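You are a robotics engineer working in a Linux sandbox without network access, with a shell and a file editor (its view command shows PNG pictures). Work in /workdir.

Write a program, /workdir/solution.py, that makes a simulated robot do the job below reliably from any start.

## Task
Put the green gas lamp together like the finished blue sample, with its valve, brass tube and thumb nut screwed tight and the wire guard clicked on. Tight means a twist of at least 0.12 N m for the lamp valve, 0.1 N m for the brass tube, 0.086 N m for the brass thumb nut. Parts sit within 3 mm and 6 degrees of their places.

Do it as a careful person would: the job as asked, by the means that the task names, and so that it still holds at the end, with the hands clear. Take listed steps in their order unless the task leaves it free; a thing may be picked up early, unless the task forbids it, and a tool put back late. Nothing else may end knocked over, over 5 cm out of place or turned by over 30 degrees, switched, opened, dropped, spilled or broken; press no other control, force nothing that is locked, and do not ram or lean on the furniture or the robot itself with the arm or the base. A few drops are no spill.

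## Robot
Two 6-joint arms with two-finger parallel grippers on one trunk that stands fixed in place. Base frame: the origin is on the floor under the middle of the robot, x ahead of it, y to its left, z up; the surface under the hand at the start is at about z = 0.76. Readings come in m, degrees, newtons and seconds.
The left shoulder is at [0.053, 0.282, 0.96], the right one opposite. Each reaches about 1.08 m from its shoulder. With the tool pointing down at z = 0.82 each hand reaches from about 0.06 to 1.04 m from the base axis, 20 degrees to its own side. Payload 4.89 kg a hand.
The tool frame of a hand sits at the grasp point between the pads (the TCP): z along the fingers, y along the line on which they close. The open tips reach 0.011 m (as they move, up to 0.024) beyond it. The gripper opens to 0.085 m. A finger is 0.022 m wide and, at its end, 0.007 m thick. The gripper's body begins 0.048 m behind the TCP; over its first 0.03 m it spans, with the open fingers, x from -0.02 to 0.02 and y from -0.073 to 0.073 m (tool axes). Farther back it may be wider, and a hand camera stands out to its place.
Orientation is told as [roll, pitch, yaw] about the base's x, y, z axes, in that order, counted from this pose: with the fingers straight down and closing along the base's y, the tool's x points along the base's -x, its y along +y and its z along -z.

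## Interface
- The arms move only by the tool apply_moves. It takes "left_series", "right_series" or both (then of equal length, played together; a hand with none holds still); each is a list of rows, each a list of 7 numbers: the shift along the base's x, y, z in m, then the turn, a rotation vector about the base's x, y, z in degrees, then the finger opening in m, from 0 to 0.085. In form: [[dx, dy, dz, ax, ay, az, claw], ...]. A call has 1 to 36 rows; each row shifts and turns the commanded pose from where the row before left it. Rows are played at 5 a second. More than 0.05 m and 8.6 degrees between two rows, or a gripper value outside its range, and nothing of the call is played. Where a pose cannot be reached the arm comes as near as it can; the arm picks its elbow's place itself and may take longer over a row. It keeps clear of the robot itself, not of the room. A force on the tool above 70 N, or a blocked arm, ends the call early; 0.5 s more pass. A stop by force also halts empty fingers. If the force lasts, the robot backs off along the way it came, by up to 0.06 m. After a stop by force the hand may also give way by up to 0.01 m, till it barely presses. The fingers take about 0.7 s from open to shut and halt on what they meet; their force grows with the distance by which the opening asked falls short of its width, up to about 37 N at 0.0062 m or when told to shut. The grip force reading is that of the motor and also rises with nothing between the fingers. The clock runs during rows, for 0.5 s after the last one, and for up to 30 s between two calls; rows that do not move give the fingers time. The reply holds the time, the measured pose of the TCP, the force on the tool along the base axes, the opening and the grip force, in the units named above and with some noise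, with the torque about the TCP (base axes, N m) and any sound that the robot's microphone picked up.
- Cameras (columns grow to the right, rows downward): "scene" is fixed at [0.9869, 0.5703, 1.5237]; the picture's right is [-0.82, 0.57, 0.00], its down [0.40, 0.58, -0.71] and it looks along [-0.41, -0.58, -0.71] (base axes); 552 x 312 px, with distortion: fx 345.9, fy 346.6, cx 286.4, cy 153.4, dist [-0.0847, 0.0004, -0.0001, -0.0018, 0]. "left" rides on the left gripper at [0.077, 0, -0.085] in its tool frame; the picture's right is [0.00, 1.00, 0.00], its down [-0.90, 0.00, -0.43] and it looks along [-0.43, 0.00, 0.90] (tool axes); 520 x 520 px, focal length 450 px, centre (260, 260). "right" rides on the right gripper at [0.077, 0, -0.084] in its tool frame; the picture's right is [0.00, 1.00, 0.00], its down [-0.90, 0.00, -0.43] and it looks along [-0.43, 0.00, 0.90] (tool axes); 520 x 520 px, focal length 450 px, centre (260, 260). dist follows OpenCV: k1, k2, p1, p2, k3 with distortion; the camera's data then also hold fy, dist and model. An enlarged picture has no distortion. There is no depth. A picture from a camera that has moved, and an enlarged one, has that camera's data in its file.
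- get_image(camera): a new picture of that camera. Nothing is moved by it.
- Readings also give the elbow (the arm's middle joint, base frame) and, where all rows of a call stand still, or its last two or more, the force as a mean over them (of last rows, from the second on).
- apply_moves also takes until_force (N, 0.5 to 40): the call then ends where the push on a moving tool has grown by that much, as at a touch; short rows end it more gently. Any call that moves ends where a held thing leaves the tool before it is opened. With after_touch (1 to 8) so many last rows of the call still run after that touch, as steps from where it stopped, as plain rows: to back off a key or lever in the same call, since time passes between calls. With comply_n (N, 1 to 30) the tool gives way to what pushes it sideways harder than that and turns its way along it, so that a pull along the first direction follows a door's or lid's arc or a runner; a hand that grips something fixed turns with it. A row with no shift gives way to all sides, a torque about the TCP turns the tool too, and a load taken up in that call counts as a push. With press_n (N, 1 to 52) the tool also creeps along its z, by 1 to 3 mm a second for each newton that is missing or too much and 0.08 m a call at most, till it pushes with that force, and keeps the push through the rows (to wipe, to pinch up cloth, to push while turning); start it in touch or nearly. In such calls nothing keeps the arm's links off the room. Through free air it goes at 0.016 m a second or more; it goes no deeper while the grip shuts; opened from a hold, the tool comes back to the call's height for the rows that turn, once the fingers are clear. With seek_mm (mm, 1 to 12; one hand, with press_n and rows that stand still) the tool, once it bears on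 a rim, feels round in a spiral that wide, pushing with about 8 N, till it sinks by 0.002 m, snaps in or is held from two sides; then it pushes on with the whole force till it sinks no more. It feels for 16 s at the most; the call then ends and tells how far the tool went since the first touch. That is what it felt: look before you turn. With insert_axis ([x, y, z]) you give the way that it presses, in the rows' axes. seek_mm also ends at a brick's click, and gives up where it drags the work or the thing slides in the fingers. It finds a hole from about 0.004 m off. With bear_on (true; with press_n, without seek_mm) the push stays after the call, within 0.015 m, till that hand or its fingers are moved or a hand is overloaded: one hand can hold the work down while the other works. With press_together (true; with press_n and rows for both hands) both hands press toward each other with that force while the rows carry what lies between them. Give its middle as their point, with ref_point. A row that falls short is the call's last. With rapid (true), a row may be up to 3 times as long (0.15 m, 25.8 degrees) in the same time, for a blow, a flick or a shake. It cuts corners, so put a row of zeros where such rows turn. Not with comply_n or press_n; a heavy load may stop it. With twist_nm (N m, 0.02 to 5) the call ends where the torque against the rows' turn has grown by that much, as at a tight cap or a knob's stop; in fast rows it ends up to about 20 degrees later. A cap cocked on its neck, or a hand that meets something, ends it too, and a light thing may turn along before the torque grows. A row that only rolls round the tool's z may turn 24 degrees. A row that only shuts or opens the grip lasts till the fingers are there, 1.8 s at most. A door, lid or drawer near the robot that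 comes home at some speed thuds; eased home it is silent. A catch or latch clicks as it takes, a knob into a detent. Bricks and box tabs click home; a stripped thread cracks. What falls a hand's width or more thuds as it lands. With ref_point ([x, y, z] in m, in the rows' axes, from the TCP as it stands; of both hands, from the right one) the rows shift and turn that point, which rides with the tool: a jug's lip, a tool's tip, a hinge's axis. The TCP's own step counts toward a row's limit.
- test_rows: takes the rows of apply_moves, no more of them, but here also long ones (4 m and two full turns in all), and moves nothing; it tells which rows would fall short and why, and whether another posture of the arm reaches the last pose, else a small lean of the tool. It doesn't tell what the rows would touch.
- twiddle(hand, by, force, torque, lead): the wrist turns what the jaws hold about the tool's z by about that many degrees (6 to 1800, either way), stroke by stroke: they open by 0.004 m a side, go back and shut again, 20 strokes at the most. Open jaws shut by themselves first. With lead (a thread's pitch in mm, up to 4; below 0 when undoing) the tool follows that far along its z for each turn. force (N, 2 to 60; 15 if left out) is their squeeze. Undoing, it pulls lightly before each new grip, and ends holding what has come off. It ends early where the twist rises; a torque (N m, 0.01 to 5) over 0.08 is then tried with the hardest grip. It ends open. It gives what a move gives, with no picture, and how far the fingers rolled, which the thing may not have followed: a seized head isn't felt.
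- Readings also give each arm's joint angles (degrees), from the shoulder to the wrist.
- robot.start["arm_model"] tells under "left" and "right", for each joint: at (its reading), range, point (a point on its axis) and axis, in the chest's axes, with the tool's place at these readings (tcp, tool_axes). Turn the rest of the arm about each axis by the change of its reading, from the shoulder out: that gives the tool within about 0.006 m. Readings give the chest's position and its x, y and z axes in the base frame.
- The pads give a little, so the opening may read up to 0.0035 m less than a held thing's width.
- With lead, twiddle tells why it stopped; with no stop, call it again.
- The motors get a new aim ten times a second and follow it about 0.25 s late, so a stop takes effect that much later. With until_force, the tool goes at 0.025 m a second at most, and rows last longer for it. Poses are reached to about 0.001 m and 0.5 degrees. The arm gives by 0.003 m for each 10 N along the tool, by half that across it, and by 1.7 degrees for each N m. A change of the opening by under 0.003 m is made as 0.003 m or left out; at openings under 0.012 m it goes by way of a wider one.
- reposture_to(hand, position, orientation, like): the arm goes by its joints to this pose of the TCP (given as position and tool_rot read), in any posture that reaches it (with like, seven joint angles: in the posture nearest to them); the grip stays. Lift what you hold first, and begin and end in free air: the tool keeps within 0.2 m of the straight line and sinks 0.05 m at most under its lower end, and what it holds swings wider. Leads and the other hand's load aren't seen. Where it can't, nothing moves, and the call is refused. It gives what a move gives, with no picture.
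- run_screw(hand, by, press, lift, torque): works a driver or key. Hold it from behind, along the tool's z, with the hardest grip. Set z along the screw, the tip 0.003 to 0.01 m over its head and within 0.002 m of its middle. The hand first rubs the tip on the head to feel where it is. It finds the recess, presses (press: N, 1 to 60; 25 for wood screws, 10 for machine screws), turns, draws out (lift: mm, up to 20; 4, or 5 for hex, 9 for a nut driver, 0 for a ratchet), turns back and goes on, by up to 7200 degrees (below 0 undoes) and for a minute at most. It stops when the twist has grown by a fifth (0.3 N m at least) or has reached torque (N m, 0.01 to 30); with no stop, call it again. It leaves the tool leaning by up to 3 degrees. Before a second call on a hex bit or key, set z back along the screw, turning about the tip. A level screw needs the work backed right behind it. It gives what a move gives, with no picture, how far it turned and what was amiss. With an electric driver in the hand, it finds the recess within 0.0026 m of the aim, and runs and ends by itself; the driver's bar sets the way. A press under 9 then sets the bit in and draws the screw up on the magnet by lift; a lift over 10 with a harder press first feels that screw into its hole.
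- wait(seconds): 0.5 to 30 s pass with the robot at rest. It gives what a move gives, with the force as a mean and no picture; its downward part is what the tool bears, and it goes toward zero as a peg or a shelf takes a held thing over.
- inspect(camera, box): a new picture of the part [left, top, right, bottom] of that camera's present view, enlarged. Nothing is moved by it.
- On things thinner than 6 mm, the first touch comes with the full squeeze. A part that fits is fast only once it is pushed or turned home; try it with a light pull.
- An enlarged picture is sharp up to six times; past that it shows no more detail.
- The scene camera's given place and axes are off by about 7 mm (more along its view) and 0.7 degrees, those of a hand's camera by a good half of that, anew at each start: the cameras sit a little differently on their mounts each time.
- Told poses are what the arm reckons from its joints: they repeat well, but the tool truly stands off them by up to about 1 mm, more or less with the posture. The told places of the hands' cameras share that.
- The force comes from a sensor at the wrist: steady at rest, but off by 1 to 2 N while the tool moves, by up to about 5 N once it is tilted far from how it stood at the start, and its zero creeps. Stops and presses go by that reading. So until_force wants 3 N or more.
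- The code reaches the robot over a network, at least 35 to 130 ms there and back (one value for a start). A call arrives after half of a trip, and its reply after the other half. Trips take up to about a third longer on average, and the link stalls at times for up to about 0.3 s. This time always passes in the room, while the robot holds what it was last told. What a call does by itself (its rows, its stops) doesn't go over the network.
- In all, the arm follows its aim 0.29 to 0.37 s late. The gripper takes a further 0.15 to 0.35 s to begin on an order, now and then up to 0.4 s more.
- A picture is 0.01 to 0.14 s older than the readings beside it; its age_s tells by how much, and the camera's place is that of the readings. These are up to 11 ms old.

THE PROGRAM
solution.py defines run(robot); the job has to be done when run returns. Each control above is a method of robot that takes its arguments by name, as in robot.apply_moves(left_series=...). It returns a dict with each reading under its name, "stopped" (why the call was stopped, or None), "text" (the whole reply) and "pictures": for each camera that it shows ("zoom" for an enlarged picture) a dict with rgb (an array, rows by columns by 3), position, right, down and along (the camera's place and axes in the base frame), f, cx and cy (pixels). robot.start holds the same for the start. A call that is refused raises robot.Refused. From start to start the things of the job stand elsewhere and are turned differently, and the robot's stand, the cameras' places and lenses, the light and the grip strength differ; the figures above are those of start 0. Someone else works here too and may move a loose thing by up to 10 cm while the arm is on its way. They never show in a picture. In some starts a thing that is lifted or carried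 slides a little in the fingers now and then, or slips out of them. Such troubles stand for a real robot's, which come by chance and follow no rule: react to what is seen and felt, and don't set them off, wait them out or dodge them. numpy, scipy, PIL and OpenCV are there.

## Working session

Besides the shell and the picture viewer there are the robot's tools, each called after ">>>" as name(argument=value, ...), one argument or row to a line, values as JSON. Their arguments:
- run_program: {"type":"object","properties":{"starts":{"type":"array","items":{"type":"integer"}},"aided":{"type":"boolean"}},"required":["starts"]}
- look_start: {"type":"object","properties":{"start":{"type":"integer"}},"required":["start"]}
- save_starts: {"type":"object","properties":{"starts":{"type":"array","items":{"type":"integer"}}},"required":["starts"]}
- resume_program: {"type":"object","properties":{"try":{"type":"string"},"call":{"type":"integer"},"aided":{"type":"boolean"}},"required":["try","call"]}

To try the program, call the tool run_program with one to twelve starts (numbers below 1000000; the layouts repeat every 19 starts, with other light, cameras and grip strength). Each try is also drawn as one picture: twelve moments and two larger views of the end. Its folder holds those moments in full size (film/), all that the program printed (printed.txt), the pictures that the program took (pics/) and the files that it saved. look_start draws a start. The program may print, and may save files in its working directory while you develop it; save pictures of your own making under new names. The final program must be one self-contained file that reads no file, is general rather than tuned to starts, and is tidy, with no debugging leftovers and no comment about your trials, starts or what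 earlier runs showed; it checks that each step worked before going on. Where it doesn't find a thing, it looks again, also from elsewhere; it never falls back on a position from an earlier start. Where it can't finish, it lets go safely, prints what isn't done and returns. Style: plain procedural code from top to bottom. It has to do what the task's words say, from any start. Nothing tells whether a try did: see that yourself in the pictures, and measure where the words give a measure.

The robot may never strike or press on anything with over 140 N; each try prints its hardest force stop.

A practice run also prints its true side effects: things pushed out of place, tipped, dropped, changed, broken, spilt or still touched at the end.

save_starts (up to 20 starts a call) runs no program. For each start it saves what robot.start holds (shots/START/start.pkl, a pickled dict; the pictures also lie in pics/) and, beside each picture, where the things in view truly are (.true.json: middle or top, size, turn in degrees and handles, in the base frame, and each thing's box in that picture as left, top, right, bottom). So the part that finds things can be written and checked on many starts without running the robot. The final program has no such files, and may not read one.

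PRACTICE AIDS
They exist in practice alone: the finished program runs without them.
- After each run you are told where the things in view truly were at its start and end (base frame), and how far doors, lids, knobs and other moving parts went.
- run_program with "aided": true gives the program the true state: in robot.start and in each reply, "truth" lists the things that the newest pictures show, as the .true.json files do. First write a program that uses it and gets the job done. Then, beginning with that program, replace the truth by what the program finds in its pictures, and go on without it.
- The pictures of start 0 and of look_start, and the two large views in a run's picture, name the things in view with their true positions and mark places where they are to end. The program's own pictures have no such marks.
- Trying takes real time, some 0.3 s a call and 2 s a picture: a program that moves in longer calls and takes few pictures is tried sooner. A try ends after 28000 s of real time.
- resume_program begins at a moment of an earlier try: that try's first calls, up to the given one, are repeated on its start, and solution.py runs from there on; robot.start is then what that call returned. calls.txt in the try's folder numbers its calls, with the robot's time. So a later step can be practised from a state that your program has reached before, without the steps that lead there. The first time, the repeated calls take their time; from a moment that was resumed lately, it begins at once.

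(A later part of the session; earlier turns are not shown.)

View /workdir/pics/m.png

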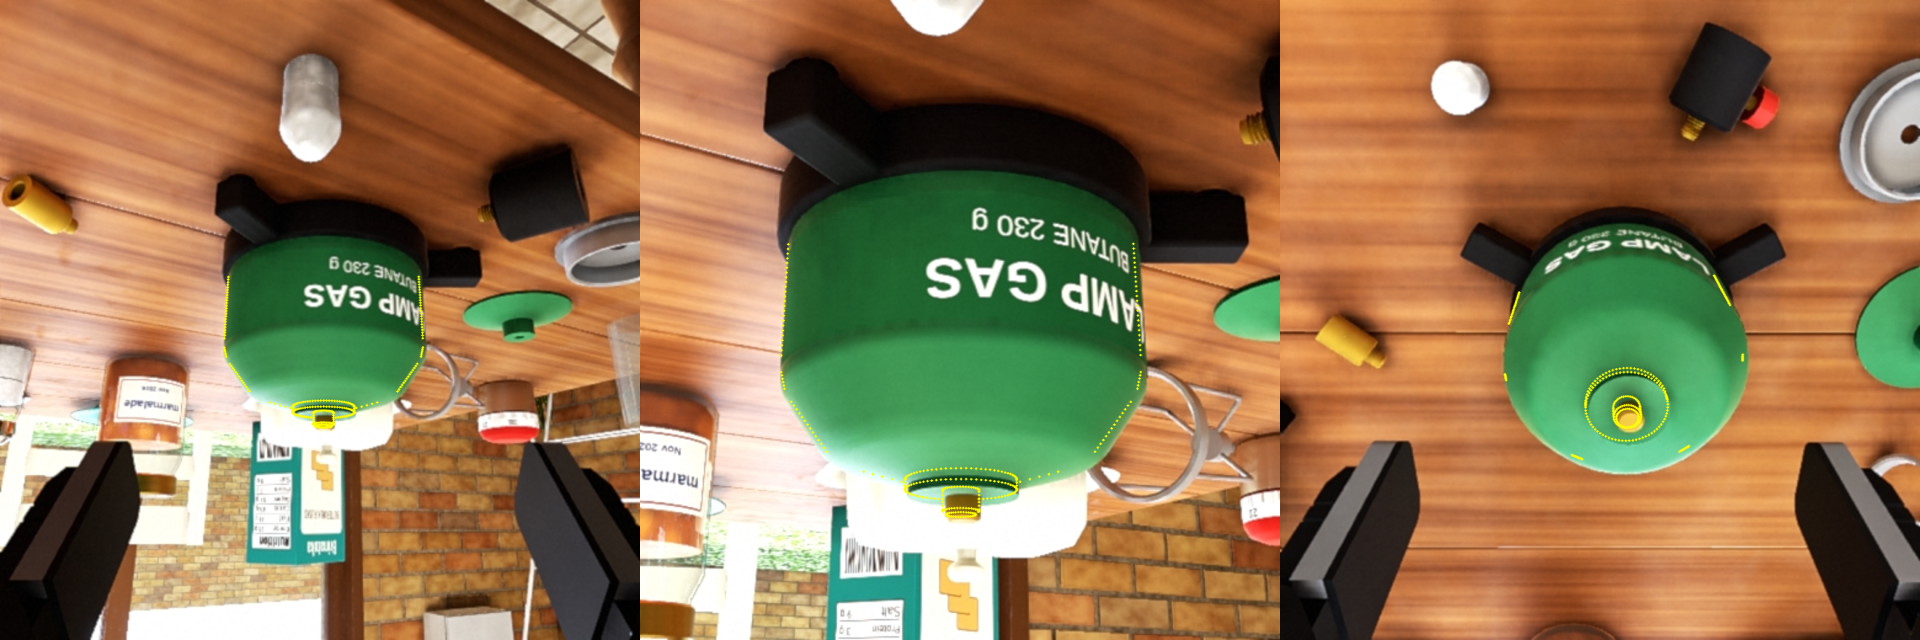

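```bash
cd /workdir; ls src dev; cat src/10_geom.py src/20_models.py
```

```text
dev:
base.py
cal1.py
cal2.py
cal5.pkl
col.py
dbg.py
dims.py
exp_head.py
kin_test.py
mk.sh
mont.py
vis.py

src:
10_geom.py
20_models.py
30_fit.py
40_arm.py
50_camera.py
60_handle.py
from types import SimpleNamespace

import cv2
import numpy as np
from scipy.optimize import least_squares
from scipy.spatial.transform import Rotation

MM = 0.001
EX, EY, UP = np.eye(3)
TABLE = 0.76
SIDE = {"left": 1, "right": -1}
ORDER = ["valve", "holder", "tube", "burner", "mantle", "glass", "guard", "hood", "nut"]

# What the program knows at the moment; run() fills it.
now = SimpleNamespace()


class Setback(Exception):
    """A step didn't work; the text says what was seen or felt."""


def unit(v):
    return np.asarray(v, float) / np.linalg.norm(v)


def cross(a, b):
    return np.array([a[1] * b[2] - a[2] * b[1], a[2] * b[0] - a[0] * b[2], a[0] * b[1] - a[1] * b[0]])


def turn(axis, degrees):
    return cv2.Rodrigues(unit(axis) * np.radians(degrees))[0]


def turn_between(axes_from, axes_to):
    """Rotation vector in degrees."""
    return Rotation.from_matrix(axes_to @ axes_from.T).as_rotvec(degrees=True)


def heading(degrees):
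    return np.array([np.cos(np.radians(degrees)), np.sin(np.radians(degrees)), 0.0])


def tilt_of(pose):
    """Degrees by which a part's own axis is off the vertical."""
    return np.degrees(np.arccos(np.clip(pose[1][2, 2], -1, 1)))


def gap(a, b):
    """Level distance between two points."""
    return np.hypot(a[0] - b[0], a[1] - b[1])


def compose(outer, inner):
    return outer[0] + outer[1] @ inner[0], outer[1] @ inner[1]


def invert(pose):
    return -pose[1].T @ pose[0], pose[1].T


def shifted(pose, by):
    return pose[0] + by, pose[1]


def tool_axes(yaw, lean=0.0):
    """Fingers down, turned by yaw, leaning away from the hand's camera."""
    return turn(UP, yaw) @ turn(EY, -lean) @ np.diag([-1.0, 1.0, -1.0])


# ---------------------------------------------------------------- the parts' shapes
# A part is a list of turned solids. A profile lists (radius, height) in mm. A part's own frame
# has its origin in the middle of its foot and z along its axis; a pose is (origin, axes).

def solid(profile, origin=(0, 0, 0), axes=np.eye(3), rims=True):
    profile = np.array(profile, float)
    raster = np.zeros((int(profile[:, 1].max() * 10) + 5, int(profile[:, 0].max() * 10) + 5), np.uint8)
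    cv2.fillPoly(raster, [np.round(profile * 10 + [0, 1]).astype(np.int32)], 1)
    raster = cv2.erode(raster, np.ones((3, 3), np.uint8))
    return dict(profile=profile * MM, origin=np.array(origin) * MM, axes=axes, rims=rims, raster=raster)


def wire(start, direction, length):
    across = unit(np.cross(direction, [0.3, 0.9, 0.2]))
    axes = np.stack([across, np.cross(direction, across), direction], 1)
    return solid([(0, 0), (1.4, 0), (1.4, length), (0, length)], start, axes, rims=False)


CAN = [(0, 20), (53, 20), (53, 62), (51.5, 68), (38, 86), (16, 93), (0, 93)]
SHAPES = {
    "cartridge": [solid(CAN, rims=False),
                  solid([(0, 93), (16, 93), (16, 96), (5.2, 96), (5.2, 102), (4.25, 103), (0, 103)])],
    "valve": [solid([(0, 8), (5.85, 8), (5.85, 0), (15.95, 0), (15.95, 32), (13.7, 34), (3.9, 34), (3.9, 41),
                     (3, 43), (0, 43)]),
              solid([(0, 15), (2.5, 15), (2.5, 20), (7.95, 20), (7.95, 28), (6.9, 29), (0, 29)],
                    (0, 0, 17.7), turn(EY, 90))],
    "holder": [solid([(4.65, 0), (32.45, 0), (32.45, 3), (28.15, 3), (28.15, 15), (26.9, 15), (25.65, 13.8),
                      (25.65, 3), (4.65, 3), (4.65, 0)])],
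    "tube": [solid([(0, 7), (4.6, 7), (4.6, 0), (8.5, 0), (8.5, 25), (7.6, 26), (4, 26), (4, 34), (3.2, 35), (0, 35)])],
    "burner": [solid([(0, 9), (4.6, 9), (4.6, 0), (11, 0), (11, 10.5), (5, 10.5), (5, 20), (4, 21), (0, 21)])],
    "mantle": [solid([(0, 11), (5.6, 11), (5.6, 0), (9.5, 0), (9.5, 12), (10.35, 23.5), (5.3, 33), (0, 33)])],
    "glass": [solid([(22.1, 0), (24.95, 0), (24.95, 78), (22.1, 78), (22.1, 0)])],
    "guard": [solid([(28.8, 0), (32, 0), (32, 9.1), (28.8, 9.1), (28.8, 0)]),
              solid([(0, 80.4), (8.9, 80.4), (8.9, 94), (2.9, 94), (2.9, 113), (2.2, 114), (0, 114)])]
             + [wire(heading(a) * 30.4 + 9 * UP, UP, 74) for a in (45, 135, 225, 315)]
             + [wire(heading(a) * 8 + 83 * UP, heading(a), 22.4) for a in (45, 135, 225, 315)],
    "hood": [solid([(3.6, 6), (9.5, 6), (9.5, 0), (37.95, 0), (37.95, 2.5), (11, 9.9), (11, 21), (3.6, 21), (3.6, 6)])],
    "stud": [solid([(2.95, 0), (2.95, 4), (0, 4)])],
    "nut": [solid([(0, 6), (3.6, 6), (3.6, 0), (10.9, 0), (10.8, 11.1), (8.8, 13), (0, 13)])],
}
MIDDLE = dict(cartridge=0.098, valve=0.02, holder=0.008, tube=0.016, burner=0.01, mantle=0.017, glass=0.05,
              guard=0.055, hood=0.01, stud=0.004, nut=0.008)
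# Heights of the parts' feet over the table in the finished lamp.
SEAT = dict(cartridge=0, valve=0.096, holder=0.13, tube=0.133, burner=0.159, mantle=0.1695, glass=0.133, guard=0.133,
            hood=0.221, stud=0.242, nut=0.242)
```

```bash
cd /workdir; cat src/30_fit.py src/40_arm.py
```

```text
# ---------------------------------------------------------------- fitting a shape to a picture

def project(view, points):
    local = (points - view["at"]) @ view["axes"]
    return view["f"] * local[..., :2] / np.maximum(local[..., 2:], 1e-4) + view["centre"]


def sample(image, pixels):
    flat = pixels.reshape(-1, pixels.shape[-2], 2).astype(np.float32)
    values = cv2.remap(image, flat[..., 0], flat[..., 1], cv2.INTER_LINEAR, borderMode=cv2.BORDER_REPLICATE)
    return values.reshape(pixels.shape[:-1] + image.shape[2:])


def in_picture(pixels, margin=2):
    return ((pixels > margin) & (pixels < 519 - margin)).all(-1)


def inside(shape, points):
    hit = np.zeros(points.shape[:-1], bool)
    for body in shape:
        local = (points - body["origin"]) @ body["axes"]
        rows, cols = body["raster"].shape
        row = np.clip(local[..., 2] * 1e4 + 1.5, 0, rows - 1).astype(int)
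        col = np.minimum(np.hypot(local[..., 0], local[..., 1]) * 1e4 + 0.5, cols - 1).astype(int)
        hit |= body["raster"][row, col] > 0
    return hit


def outline(shape, eye, hiding):
    """Points and tangents of the rims and silhouettes that show from eye, in the part's frame."""
    points, tangents = [], []
    for body in shape:
        own = (eye - body["origin"]) @ body["axes"]
        own_points, own_tangents = [], []
        for (r0, s0), (r1, s1) in zip(body["profile"], body["profile"][1:]):
            if body["rims"] and r0 > 0:
                a = np.linspace(0, 2 * np.pi, int(24 + 3000 * r0), endpoint=False)
                own_points.append(np.stack([r0 * np.cos(a), r0 * np.sin(a), s0 + 0 * a], 1))
                own_tangents.append(np.stack([-np.sin(a), np.cos(a), 0 * a], 1))
            if s1 - s0 < 2 * MM:
                continue
            cosine = (r0 + (r1 - r0) / (s1 - s0) * (own[2] - s0)) / max(np.hypot(own[0], own[1]), 1e-6)
            if abs(cosine) < 1:
                for a in np.arctan2(own[1], own[0]) + np.arccos(cosine) * np.array([-1, 1]):
                    ends = np.array([[r * np.cos(a), r * np.sin(a), s] for r, s in ((r0, s0), (r1, s1))])
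                    t = np.linspace(0.08, 0.92, min(24, int(2 + 700 * (s1 - s0))))[:, None]
                    own_points.append(ends[0] + t * (ends[1] - ends[0]))
                    own_tangents.append(np.tile(unit(ends[1] - ends[0]), (len(t), 1)))
        if own_points:
            points.append(np.vstack(own_points) @ body["axes"].T + body["origin"])
            tangents.append(np.vstack(own_tangents) @ body["axes"].T)
    points, tangents = np.vstack(points + [np.zeros((0, 3))]), np.vstack(tangents + [np.zeros((0, 3))])
    rays = (eye - points) / np.linalg.norm(eye - points, axis=1, keepdims=True)
    steps = np.r_[0.5:6:0.5, 6:100:1.5] * MM
    shows = ~inside(hiding, points[:, None] + rays[:, None] * steps[:, None]).any(1)
    return points[shows], tangents[shows]


def edges_in(view, name, pose):
    """The part's visible edge points (base frame), their pixels and their normals in the picture."""
    at, axes = pose
    hiding = [dict(body, origin=body["origin"] + UP * (SEAT[other] - SEAT[name]))
              for other in (now.built if name in now.built else [name]) if other != "glass" for body in SHAPES[other]]
    points, tangents = outline(SHAPES[name], (view["at"] - at) @ axes, hiding)
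    points, tangents = points @ axes.T + at, tangents @ axes.T
    pixels = project(view, points)
    along = project(view, points + tangents * 1e-4) - pixels
    normals = along[:, ::-1] * [1, -1] / np.maximum(np.linalg.norm(along, axis=1, keepdims=True), 1e-9)
    between_fingers = np.abs((points - view["tool"][0]) @ view["tool"][1][:, 1]) < view["opening"] / 2
    keep = in_picture(pixels) & (between_fingers | (sample(view["fingers"], pixels) < 0.5))
    if name != view["holding"]:
        keep &= sample(view["load"], pixels) < 0.5
    return points[keep], pixels[keep], normals[keep]


def nearest_edges(view, pixels, normals, reach):
    """How far along each normal the picture's edge lies (pixels), and how clear it is (0 to 1)."""
    offsets = np.linspace(-reach, reach, 25)
    step = max(1.0, reach / 12)
    image = cv2.GaussianBlur(view["image"], (0, 0), step * 0.8)
    line = pixels[:, None] + normals[:, None] * offsets[:, None]
    slope = np.linalg.norm(sample(image, line + normals[:, None] * step) - sample(image, line - normals[:, None] * step), axis=2)
    peak = (slope[:, 1:-1] >= slope[:, :-2]) & (slope[:, 1:-1] > slope[:, 2:])
    merit = peak * np.sqrt(slope[:, 1:-1]) * np.exp(-0.5 * (offsets[1:-1] / (0.6 * reach)) ** 2)
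    best = merit.argmax(1) + 1
    before, top, after = (slope[np.arange(len(best)), best + k] for k in (-1, 0, 1))
    shift = np.clip(0.5 * (before - after) / np.minimum(before - 2 * top + after, -1e-6), -0.5, 0.5)
    clarity = np.clip((top - 0.05) / 0.15, 0, 1) * peak.any(1)
    return offsets[best] + shift * (offsets[1] - offsets[0]), clarity


def best_shift(view, name, pose, radius):
    """Slides the outline across the picture by up to radius (m); gives (score, shift in pixels)."""
    _, pixels, normals = edges_in(view, name, pose)
    if len(pixels) < 20:
        return 0.0, np.zeros(2)
    reach = radius * view["f"] / np.linalg.norm(pose[0] - view["at"])
    step = max(1.0, reach / 20)
    image = cv2.GaussianBlur(view["image"], (0, 0), step * 0.8)
    dx, dy = (cv2.Sobel(image, -1, *order, scale=step / 4) for order in ((1, 0), (0, 1)))
    tensor = np.dstack([(dx * dx).sum(2), 2 * (dx * dy).sum(2), (dy * dy).sum(2)])
    line = np.arange(-reach, reach + step / 2, step)
    shifts = np.stack(np.meshgrid(line, line), -1).reshape(-1, 2)
    thin = slice(None, None, 1 + len(pixels) // 300)
    nx, ny = normals[thin].T
    values = sample(tensor, pixels[thin] + shifts[:, None])
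    across = np.sqrt(np.maximum((values * np.stack([nx * nx, nx * ny, ny * ny], 1)).sum(2), 0))
    lengthwise = np.sqrt(np.maximum((values * np.stack([ny * ny, -nx * ny, nx * nx], 1)).sum(2), 0))
    slope = np.maximum(across - lengthwise, 0)
    scores = (slope / (slope + 0.12)).mean(1)
    return scores.max(), shifts[scores.argmax()]


def refine(views, name, pose, slack, frame=np.eye(3), reaches=(1.5, 1.0, 0.6, 0.4, 0.3, 0.3), prior=None):
    """Pulls the pose onto the pictures' edges. slack: how far it may be off along (mm) and
    about (degrees) the axes of frame. Gives the pose and the share of the outline that matches."""
    slack = np.array(slack, float) * np.repeat([MM, np.pi / 180], 3) + 1e-7
    at, axes = pose
    prior = pose if prior is None else prior
    match = 0.0
    for reach in reaches:
        middle = at + axes[:, 2] * MIDDLE[name]
        gone = np.r_[middle - prior[0] - prior[1][:, 2] * MIDDLE[name], Rotation.from_matrix(axes @ prior[1].T).as_rotvec()]
        normal = np.eye(6)
        pull = -(gone.reshape(2, 3) @ frame).ravel() / slack
        matches = []
        for view in views:
            points, pixels, normals = edges_in(view, name, (at, axes))
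            if len(points) < 20:
                return (at, axes), 0.0
            size = np.linalg.norm(middle - view["at"]) / view["f"]
            span = max(reach * MM / size, 2.0)
            offset, clarity = nearest_edges(view, pixels, normals, span)
            moves = [axis * 1e-5 for axis in frame.T] + [np.cross(axis, points - middle) * 1e-5 for axis in frame.T]
            slopes = np.stack([((project(view, points + m) - pixels) * normals).sum(1) for m in moves], 1) * 1e5 * slack
            weight = clarity / (1 + (offset / (0.4 * span)) ** 2) / (0.6 * span) ** 2
            normal += slopes.T @ (slopes * weight[:, None])
            pull += slopes.T @ (offset * weight)
            matches.append(np.minimum(2 * clarity, 1) * (np.abs(offset) < 0.6 * span))
        shift, spin = (np.linalg.solve(normal, pull) * slack).reshape(2, 3) @ frame.T
        axes = Rotation.from_rotvec(spin).as_matrix() @ axes
        at = middle + shift - axes[:, 2] * MIDDLE[name]
        match = np.concatenate(matches).mean()
    return (at, axes), match


def ray_to_plane(view, pixel, point, normal=UP):
    ray = np.append((pixel - view["centre"]) / view["f"], 1) @ view["axes"].T
    return view["at"] + ray * ((point - view["at"]) @ normal) / (ray @ normal)


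def slide(view, name, pose, radius, normal=UP):
    """The pose shifted in a plane by up to radius to where its outline matches best, and the score."""
    score, shift = best_shift(view, name, pose, radius)
    middle = middle_of(name, pose)
    return shifted(pose, ray_to_plane(view, project(view, middle) + shift, middle, normal) - middle), score


# ---------------------------------------------------------------- the arms: reach and clearance

LIMITS = np.array([[-120, 120], [-60, 105], [14, 155], [-55, 260], [22, 158], [-168, 168]])
UPPER_ARM, FOREARM, WRIST_SIDE, WRIST_AHEAD, TOOL_LENGTH = 0.425, 0.392, 0.134, 0.1, 0.242


def shoulder(hand):
    return np.array([0.06, 0.42 * SIDE[hand], 0.96])


def joints_for(hand, pose):
    """The six joint angles that put the tool at pose, elbow up; the elbow's is 0 when out of reach."""
    side, x, z = SIDE[hand], pose[1][:, 0], pose[1][:, 2]
    wrist = pose[0] - TOOL_LENGTH * z - shoulder(hand)
    swing = np.arctan2(wrist[1], wrist[0]) + np.arcsin(side * WRIST_SIDE / max(np.hypot(*wrist[:2]), WRIST_SIDE))
    ahead = heading(np.degrees(swing))
    across = cross(UP, ahead)
    link = unit(cross(across, -z) + 1e-9)
    pitch = np.arctan2(-link[2], link @ ahead)
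    out, rise = wrist @ ahead - WRIST_AHEAD * np.cos(pitch), wrist[2] + WRIST_AHEAD * np.sin(pitch)
    elbow = np.arccos(np.clip((out ** 2 + rise ** 2 - UPPER_ARM ** 2 - FOREARM ** 2) / (2 * UPPER_ARM * FOREARM), -1, 1))
    lift = np.arctan2(out, rise) - np.arctan2(FOREARM * np.sin(elbow), UPPER_ARM + FOREARM * np.cos(elbow))
    roll = -side * np.arctan2(x @ cross(z, -link), x @ -link)
    return np.degrees([-side * swing, lift, elbow, lift + elbow - pitch, np.arccos(np.clip(-side * z @ across, -1, 1)), roll])


def links_at(hand, joints):
    """The elbow, the three corners of the wrist, and the tool's axes at these joint angles."""
    side = SIDE[hand]
    _, lift, elbow, wrist, lean, roll = np.radians(joints)
    ahead = heading(-side * joints[0])
    across = cross(UP, ahead)
    link = ahead * np.cos(lift + elbow - wrist) - UP * np.sin(lift + elbow - wrist)
    corners = shoulder(hand) + np.cumsum([UPPER_ARM * (ahead * np.sin(lift) + UP * np.cos(lift)),
                                          FOREARM * (ahead * np.sin(lift + elbow) + UP * np.cos(lift + elbow)),
                                          -side * WRIST_SIDE * across, WRIST_AHEAD * link], 0)
    z = -side * across * np.cos(lean) - cross(link, across) * np.sin(lean)
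    x = -link * np.cos(roll) + side * cross(z, link) * np.sin(roll)
    return corners, np.stack([x, cross(z, x), z], 1)


def tip_length(opening):
    """How far the finger tips reach beyond the TCP."""
    return np.interp(opening / MM, [8, 20, 32, 50, 60, 70, 85], [24.5, 24.3, 23.5, 20.8, 19.1, 16.3, 10.9]) * MM


def hand_balls(opening):
    """Balls (x, y, z, radius) that cover the gripper, in the tool frame; the first twelve are the tips."""
    half, tip = opening / MM / 2, tip_length(opening) / MM
    balls = [(x, s * (half + 3.5), tip - z, 4) for z in (4, 9) for x in (-7.5, 0, 7.5) for s in (-1, 1)]
    balls += [(x, s * (half + 7), tip - z, 8) for z in (15, 24, 33) for x in (-4.5, 4.5) for s in (-1, 1)]
    balls += [(0, s * y, z, r) for s in (-1, 1)
              for y, z, r in ((half + 12, tip - 48, 16), (half + 20, tip - 64, 19), (48 + 0.15 * half, -78, 19), (24, -68, 21))]
    balls += [(0, 0, -68, 21), (81, 0, -99, 20), (55, 0, -112, 12)] + [(0, 0, z, 43) for z in range(-120, -290, -32)]
    return np.array(balls) * MM


# Balls along each part's own axis: (height, radius) in mm.
BALLS = dict(valve=[(15, 23), (28, 20)], holder=[(8, 33)], tube=[(7, 11), (20, 11), (30, 7)], burner=[(8, 14)],
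             mantle=[(8, 12), (23, 12)], glass=[(10, 27), (39, 29), (68, 27)], guard=[(6, 33), (40, 35), (74, 33), (105, 10)],
             hood=[(8, 39)], nut=[(6, 13)])
# Upright things as posts: (radius, height) in mm.
POSTS = dict(cartridge=[(95, 22), (55, 72), (41, 88), (18, 103)], sample=[(95, 22), (55, 75), (41, 235), (14, 256)],
             valve=[(30, 27), (16, 43)], holder=[(33, 15)], tube=[(9, 35)], burner=[(11, 21)], mantle=[(11, 33)],
             glass=[(25, 78)], guard=[(32, 85), (9, 114)], hood=[(38, 6), (22, 10), (11, 21)], nut=[(11, 13)], stud=[(3, 5)])


def posts_of(name, pose):
    """Vertical cylinders (x, y, radius, top) that cover a thing."""
    if tilt_of(pose) < 20:
        return [(*pose[0][:2], r * MM, pose[0][2] + h * MM) for r, h in POSTS[name]]
    balls = [(pose[0] + pose[1][:, 2] * h * MM, r * MM) for h, r in BALLS[name]]
    if name == "valve":
        balls.append((pose[0] + pose[1] @ [0.024, 0, 0.018], 0.01))
    return [(*at[:2], r, at[2] + r) for at, r in balls]


def posts(*without):
    things = [post for name, pose in now.things.items() if name not in without for post in posts_of(name, pose)]
    return np.array(things + now.clutter + [(9, 9, 0, 0)])


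def clearance(hand, pose, opening, around, load=None):
    """The least room (m) between the arm with its load and the posts or the table; -1 if out of reach."""
    joints = joints_for(hand, pose)
    if (joints < LIMITS[:, 0]).any() or (joints > LIMITS[:, 1]).any():
        return -1.0
    balls = hand_balls(opening)
    if load:
        name, held = load
        balls = np.vstack([balls] + [[*(held[0] + held[1][:, 2] * h * MM), r * MM] for h, r in BALLS[name]])
    corners = links_at(hand, joints)[0]
    steps = np.array([-0.25, 0, 0.25, 0.5, 0.75, 0.88, 1])[:, None]
    arm = np.vstack([a + steps * (b - a) for a, b in zip(corners, corners[1:])])
    centres = np.vstack([arm, balls[:, :3] @ pose[1].T + pose[0]])
    radii = np.r_[np.full(len(arm), 0.05), balls[:, 3]]
    beside = np.hypot(centres[:, :1] - around[:, 0], centres[:, 1:2] - around[:, 1]) - around[:, 2]
    above = centres[:, 2:] - around[:, 3]
    room = (np.hypot(np.maximum(beside, 0), np.maximum(above, 0)).min(1) - radii).min()
    bulky = np.r_[0:len(arm), len(arm) + 24:len(centres) - (len(BALLS[load[0]]) if load else 0)]
    bulky = bulky[centres[bulky, 0] + radii[bulky] > now.near_edge - 0.02]
    return min(room, (centres[bulky, 2] - radii[bulky]).min(initial=9) - TABLE)


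# ---------------------------------------------------------------- the arms: moving

def call(control, **arguments):
    now.reading = getattr(now.robot, control)(**arguments)
    return now.reading


def tool(hand):
    """The measured pose of the TCP, in heights that put the table at TABLE."""
    rotation = Rotation.from_euler("xyz", now.reading[hand + "_tool_rot"], degrees=True).as_matrix()
    return np.array(now.reading[hand + "_position"]) - UP * now.rise[hand], rotation @ tool_axes(0)


def width(hand):
    return now.reading[hand + "_grip_width"]


def play(hand, poses, **options):
    """Plays the poses, one a row. Gives the reason if the robot stopped early."""
    rows = [[*(b[0] - a[0]), *turn_between(a[1], b[1]), now.claw[hand]] for a, b in zip([now.aim[hand]] + poses, poses)]
    for first in range(0, len(rows), 36):
        stopped = call("apply_moves", **{hand + "_series": np.array(rows[first:first + 36]).tolist()}, **options)["stopped"]
        if stopped:
            now.aim[hand] = tool(hand)
            return stopped
    now.aim[hand] = poses[-1]
    return None


def between(start, end, share):
    spin = Rotation.from_rotvec(turn_between(start[1], end[1]) * share, degrees=True).as_matrix()
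    return start[0] + (end[0] - start[0]) * share, spin @ start[1]


def line(start, end, step):
    count = int(max(np.linalg.norm(end[0] - start[0]) / step, np.linalg.norm(turn_between(start[1], end[1])) / 8)) + 1
    return [between(start, end, share) for share in np.arange(1, count + 1) / count]


def glide(hand, poses):
    """Plays poses in free air, lets the arm settle and takes note of what it falls short by."""
    stopped = play(hand, poses + poses[-1:] * 2)
    if stopped:
        raise Setback(f"the {hand} hand was stopped: {stopped}")
    off = np.linalg.norm(tool(hand)[0] - poses[-1][0])
    if off > 0.008:
        now.aim[hand] = tool(hand)
        raise Setback(f"the {hand} hand fell {off / MM:.0f} mm short")
    now.aim[hand] = between(poses[-1], tool(hand), 0.5 if off < MM else 1)


def move(hand, pose, step=0.02):
    glide(hand, line(now.aim[hand], pose, step))


def feel(hand, pose, force, step=0.002):
    """Moves straight toward pose till something pushes back; tells whether it did."""
    return bool(play(hand, line(now.aim[hand], pose, step), until_force=force))


def set_claw(hand, opening, pause=1):
    now.claw[hand] = float(np.clip(opening, 0, 0.085))
    play(hand, [now.aim[hand]] * pause)


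def sweep(hand, start, end, step):
    """Poses on a straight line, with the wrist's joints turning evenly, so that none winds up."""
    first, last = joints_for(hand, start), joints_for(hand, end)
    if np.abs(last - first)[4:].max() < 45 and np.linalg.norm(turn_between(start[1], end[1])) < 45:
        return line(start, end, step)
    count = int(max(np.linalg.norm(end[0] - start[0]) / step, np.linalg.norm(turn_between(start[1], end[1])) / 7.5)) + 1
    while True:
        poses = [(start[0] + (end[0] - start[0]) * t, links_at(hand, first + (last - first) * t)[1])
                 for t in np.arange(1, count + 1) / count]
        widest = max(np.linalg.norm(turn_between(a[1], b[1])) for a, b in zip([start] + poses, poses))
        if widest < 8.2:
            return poses
        count = int(count * widest / 8) + 1


def route(hand, start, end, opening, load, without=()):
    """The shortest of many ways by two waypoints that keeps clear; a load stays over the table."""
    around = posts(*without)
    ends = [(pose[0], clearance(hand, pose, opening, around, load)) for pose in (start, end)]
    chance = np.random.default_rng(0)
    ways = []
    for count in range(500):
        height = max(start[0][2], end[0][2]) + (0.015 * count if count < 16 else chance.uniform(-0.05, 0.2))
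        aside = np.zeros((2, 3)) if count < 16 else chance.normal([-0.04, 0, 0], [0.06, 0.06, 0.02], (2, 3))
        via = np.array([start[0], [*start[0][:2], height] + aside[0], [*end[0][:2], height] + aside[1], end[0]])
        ways.append((np.linalg.norm(np.diff(via, axis=0), axis=1).sum() + (0.06 if count >= 16 else 0), count, via))
    ways.sort(key=lambda way: way[:2])

    def is_clear(pose, margin):
        need = min([margin] + [max(room, -0.004) - 0.002 + 0.15 * np.linalg.norm(pose[0] - at) for at, room in ends])
        far_from_ends = min(np.linalg.norm(pose[0] - at) for at, _ in ends) > 0.03
        if load and far_from_ends:
            at, axes = compose(pose, load[1])
            lowest = min(at[2] + axes[2, 2] * h * MM - r * MM for h, r in BALLS[load[0]])
            if lowest < TABLE + 0.01 or inset(at) < 0.02:
                return False
        return clearance(hand, pose, opening, around, load) >= need

    step = 0.025 if load else 0.04
    for margin in (0.025, 0.012):
        for _, _, via in ways:
            first, second = (via[1], start[1]), (via[2], end[1])
            if not (is_clear(first, margin) and is_clear(second, margin)):
                continue
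            legs = [line(start, first, step), sweep(hand, first, second, step), line(second, end, step)]
            if all(is_clear(pose, margin) for leg in legs for pose in leg):
                return [pose for leg in legs for pose in leg + leg[-1:]]
    raise Setback(f"no clear way for the {hand} hand")


def travel(hand, pose, opening=None, without=()):
    """A longer move round whatever is in the way. The other hand makes room first."""
    for other in SIDE:
        if other != hand and not now.parked[other]:
            park(other)
    now.parked[hand] = False
    widest = max(width(hand), opening or 0)
    poses = route(hand, now.aim[hand], pose, widest, now.load[hand], without)
    if opening is not None:
        now.claw[hand] = float(opening)
    glide(hand, poses)


def park(hand):
    pose = np.array([0.48, 0.4 * SIDE[hand], 1.08]), tool_axes(0)
    glide(hand, route(hand, now.aim[hand], pose, width(hand), None))
    now.parked[hand] = True


def inset(at):
    """How far a point lies inside the table's edges."""
    return cv2.pointPolygonTest(now.table_outline, (float(at[0]), float(at[1])), True)
```

```bash
cd /workdir; cat src/50_camera.py src/60_handle.py
```

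```text
# ---------------------------------------------------------------- taking pictures

def middle_of(name, pose):
    return pose[0] + pose[1][:, 2] * MIDDLE[name]


def blot(view, mask, points):
    """Fills in the part of the picture that the points span."""
    points = points[(points - view["at"]) @ view["axes"][:, 2] > 0.01]
    if len(points) > 2:
        cv2.fillConvexPoly(mask, cv2.convexHull(np.clip(project(view, points), -2e4, 2e4).astype(np.int32)), 1)


def hull_of(name, pose, grown=0.0):
    """For each of a thing's solids, points round it."""
    ring = np.array([heading(a) for a in range(0, 360, 20)])
    return [(np.vstack([ring * (r + grown) + UP * (s + way * grown) for r, s in body["profile"] for way in (-1, 1)])
             @ body["axes"].T + body["origin"]) @ pose[1].T + pose[0] for body in SHAPES[name]]


def camera_of(hand, pose):
    """A hand's camera with its tool at pose."""
    at, axes = compose(pose, now.mount[hand])
    return dict(at=at, axes=axes, f=450, centre=259.5)


def view_from(hand, picture):
    view = dict(camera_of(hand, tool(hand)), f=picture["f"], centre=np.array([picture["cx"], picture["cy"]]) - 0.5,
                rgb=picture["rgb"], image=np.log(picture["rgb"].astype(np.float32) + 30), hand=hand, tool=tool(hand),
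                opening=width(hand), holding=now.load[hand] and now.load[hand][0],
                fingers=np.zeros((520, 520), np.float32), load=np.zeros((520, 520), np.float32))
    half, tip, grown = width(hand) / MM / 2, tip_length(width(hand)) / MM, 0.6 if now.calibrated[hand] else 5
    for side in (-1, 1):
        for x, ys, zs in ((11, (half, half + 7.5), (tip - 38, tip)), (11, (half, half + 14), (tip - 38, tip - 5)),
                          (19, (half - 2, half + 36), (tip - 62, tip - 33))):
            box = np.array([(a * (x + grown), side * (y + b * grown), z + c * grown)
                            for a in (-1, 1) for y, b in zip(ys, (-1, 1)) for z, c in zip(zs, (-1, 1))]) * MM
            blot(view, view["fingers"], box @ view["tool"][1].T + view["tool"][0])
    if view["holding"]:
        for points in hull_of(view["holding"], compose(view["tool"], now.load[hand][1]), 2 * MM):
            blot(view, view["load"], points)
    return view


def wide_view(hand):
    return view_from(hand, now.robot.get_image(camera=hand)["pictures"][hand])


def close_view(hand, name, pose, spare=0.006):
    """An enlarged picture of a part where it is thought to be."""
    points = np.vstack(hull_of(name, pose, spare)[1 if name == "cartridge" else 0:])
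    pixels = np.clip(project(camera_of(hand, tool(hand)), points), 0, 520)
    size = int(np.clip(np.ptp(pixels, axis=0).max(), 88, 500))
    corner = np.clip((pixels.min(0) + pixels.max(0) - size) / 2, 0, 520 - size).astype(int)
    box = [*corner.tolist(), *(corner + size).tolist()]
    return view_from(hand, now.robot.inspect(camera=hand, box=box)["pictures"]["zoom"])


# ---------------------------------------------------------------- ways to take hold of a part
# A grasp is (width, the part's pose in the tool frame).

# Standing: width, and height of the finger tips over the part's foot (mm).
TOP_GRIPS = dict(cartridge=(10.4, 97.3), valve=(32, 10), holder=(56.3, 5), tube=(17, 8), burner=(22, 2.5),
                 mantle=(20.7, 5), glass=(50, 48), guard=(17.8, 86), hood=(22, 11.5), nut=(21.7, 2.5))
# Lying: width, the pads' least distance from the foot, their depth under the axis (mm), and the
# range of the hand's slant toward the part's top (degrees).
SIDE_GRIPS = dict(valve=[(45.5, 3, 13, -40, 55)], tube=[(17, 3, 6, -40, 55)], burner=[(22, 2, 6, -40, 30)],
                  mantle=[(20.7, 3, 7, -40, 55)], glass=[(50, 15, 15, -40, 40)], nut=[(21.7, 2, 8.5, -40, 30)],
                  guard=[(17.8, 86, 16, 20, 55), (64, 2, 16, -40, 30)])
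FRAIL = ("mantle", "glass")
PAD = 0.011  # half a pad's width
SPARE = 0.014  # by how much the fingers open wider than the part


def top_grasps(name, pose, leans=(0,)):
    size, height = np.array(TOP_GRIPS[name]) * MM
    yaws = np.arange(-180, 180, 15)
    if name == "valve":
        yaws = np.degrees(np.arctan2(pose[1][1, 0], pose[1][0, 0])) + np.array([0, 15, -15, 180, 165, 195])
    for lean in leans:
        for yaw in yaws:
            axes = tool_axes(yaw, lean)
            tip = pose[0] + UP * height
            if lean:
                lower = axes[:, 0] * -np.sign(axes[2, 0])
                tip = tip + unit(lower * [1, 1, 0]) * 0.006 - lower * PAD
            yield size, compose(invert((tip - axes[:, 2] * tip_length(size), axes)), pose)


def side_grasps(name, pose, slants):
    along = pose[1][:, 2]
    across = unit(cross(UP, along))
    over = cross(along, across)
    aside = across * np.sign(across @ pose[1][:, 0]) * 0.0068 if name == "valve" else 0
    for slant in slants:
        sine, cosine = np.sin(np.radians(slant)), np.cos(np.radians(slant))
        z = -along * sine - over * cosine
        for size, start, depth, least, most in SIDE_GRIPS.get(name, []):
            tip = pose[0] + aside + along * (start * MM + PAD * cosine) + over * (PAD * abs(sine) - depth * MM)
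            for y in (across, -across) if least <= slant <= most else ():
                at = tip - z * tip_length(size * MM), np.stack([cross(y, z), y, z], 1)
                yield size * MM, compose(invert(at), pose)


def tool_for(pose, held):
    """Where the tool is when the part that it holds is at pose."""
    return compose(pose, invert(held))


def backed(pose, by):
    return shifted(pose, -pose[1][:, 2] * by)


def room_for(hand, grasp, pose, around):
    """The least room (m) for a hand that comes to a part at pose or leaves it there."""
    at = tool_for(pose, grasp[1])
    room = clearance(hand, at, grasp[0] + SPARE, around)
    for other in (backed(at, 0.06), shifted(at, UP * 0.04)):
        if room > 0:
            room = min(room, clearance(hand, other, grasp[0] + SPARE, around))
    return room


def strain(hand, pose):
    """A small cost (as m of room) for postures near the joints' ends."""
    joints = joints_for(hand, pose)
    spare = np.minimum(joints - LIMITS[:, 0], LIMITS[:, 1] - joints)
    return 0.004 * np.exp(-spare / 20).sum() + 2e-5 * abs(joints[5])


def ranked(grasps, pose, around, hands=SIDE):
    """(merit, hand, grasp) for all that have room, the best first."""
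    found = []
    for grasp in grasps:
        for hand in hands:
            room = room_for(hand, grasp, pose, around)
            if room > 0.004:
                found.append((min(room, 0.02) - strain(hand, tool_for(pose, grasp[1])), hand, grasp))
    return sorted(found, key=lambda entry: -entry[0])


# ---------------------------------------------------------------- looking closely

def level_frame(pose):
    """Axes along and across a lying part, and up."""
    along = unit(pose[1][:, 2] * [1, 1, 0]) if tilt_of(pose) > 20 else EX
    return np.stack([along, cross(UP, along), UP], 1)


def slack_of(name, pose):
    """How a part that rests on the table can be off, in its level frame."""
    keyed = 8 * (name in ("valve", "guard"))
    return (3, 3, 0.3, keyed, 0.5, 5) if 20 < tilt_of(pose) < 160 else (3, 3, 0.3, 0, 0, keyed)


def measure(hand, name, pose, radius=0.008):
    """The exact pose of a part that is near pose, from an enlarged picture."""
    view = close_view(hand, name, pose, radius)
    pose, _ = slide(view, name, pose, radius)
    pose, match = refine([view], name, pose, slack_of(name, pose), level_frame(pose))
    if match < (0.35 if name in now.built else 0.5):
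        raise Setback(f"the {name} doesn't show where it was")
    return pose


def look_pose(hand, pose, opening, load=None, without=()):
    """The pose shifted so that the camera looks more nearly along the fingers at what is under them."""
    around = posts(*without)
    for by in (0.055, 0.04, 0.02):
        aside = shifted(pose, -pose[1][:, 0] * by)
        if min(clearance(hand, between(pose, aside, share), opening, around, load) for share in (0.5, 1)) > 0.006:
            return aside
    return pose


def check_hold(hand):
    """Measures how the part sits in the fingers."""
    name, held = now.load[hand]
    if width(hand) < now.size[hand] - 0.004:
        raise Setback(f"the {name} has left the fingers")
    expected = compose(tool(hand), held)
    view = close_view(hand, name, expected, 0.008)
    keyed = 6 * (name in ("valve", "guard"))
    frame, spin = (tool(hand)[1], (0.7, 1.5, keyed)) if abs(held[1][2, 2]) > 0.98 else (tool(hand)[1], (3, 3, 3))
    start, _ = slide(view, name, expected, 0.006, unit(middle_of(name, expected) - view["at"]))
    pose, match = refine([view], name, start, (1.5, 1, 0.3, *spin), frame, prior=expected)
    if np.linalg.norm(middle_of(name, pose) - middle_of(name, expected)) > 1.8 * MM or match < 0.5:
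        pose, match = refine([view], name, start, (4, 1.5, 6, 2, 8, max(spin[2], 1)), frame, (3, 2, 1.5, 1, 0.6, 0.4, 0.3, 0.3), expected)
    if match > 0.45:
        now.load[hand] = name, compose(invert(tool(hand)), pose)


# ---------------------------------------------------------------- picking up and setting down

def pick(hand, name, grasp):
    size, held = grasp
    back = 0.075 if name in ("glass", "guard") else 0.06
    at = tool_for(now.things[name], held)
    travel(hand, look_pose(hand, backed(at, back), size + SPARE), size + SPARE)
    pose = now.things[name] = measure(hand, name, now.things[name])
    at = tool_for(pose, held)
    glide(hand, line(now.aim[hand], backed(at, back), 0.02) + line(backed(at, back), backed(at, 0.04), 0.01))
    if feel(hand, at, 5, 0.004) and np.linalg.norm(tool(hand)[0] - at[0]) > 2.5 * MM:
        raise Setback(f"the fingers met something on their way to the {name}")
    set_claw(hand, size - 0.005 if name in FRAIL else 0)
    if not -0.0035 < width(hand) - size < 0.002:
        raise Setback(f"the fingers shut to {width(hand) / MM:.0f} mm on the {name}")
    place, axes = compose(invert(tool(hand)), now.things.pop(name))
    now.load[hand], now.size[hand] = (name, (np.array([place[0], held[0][1], place[2]]), axes)), width(hand)
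    move(hand, shifted(now.aim[hand], UP * (0.008 if name == "cartridge" else 0.03)), 0.006)


def let_go(hand, pose, back=0.06):
    name = now.load[hand][0]
    now.things[name], now.load[hand] = pose, None
    set_claw(hand, now.size[hand] + SPARE)
    move(hand, backed(now.aim[hand], back), 0.012)


def set_down(hand, pose):
    name = now.load[hand][0]
    travel(hand, shifted(tool_for(pose, now.load[hand][1]), UP * 0.03))
    check_hold(hand)
    at = tool_for(pose, now.load[hand][1])
    move(hand, shifted(at, UP * 0.008), 0.008)
    if not feel(hand, shifted(at, -UP * 0.006), 4, 0.0012):
        raise Setback(f"the {name} didn't touch the table")
    let_go(hand, pose)
    now.things[name] = measure(hand, name, pose)
```

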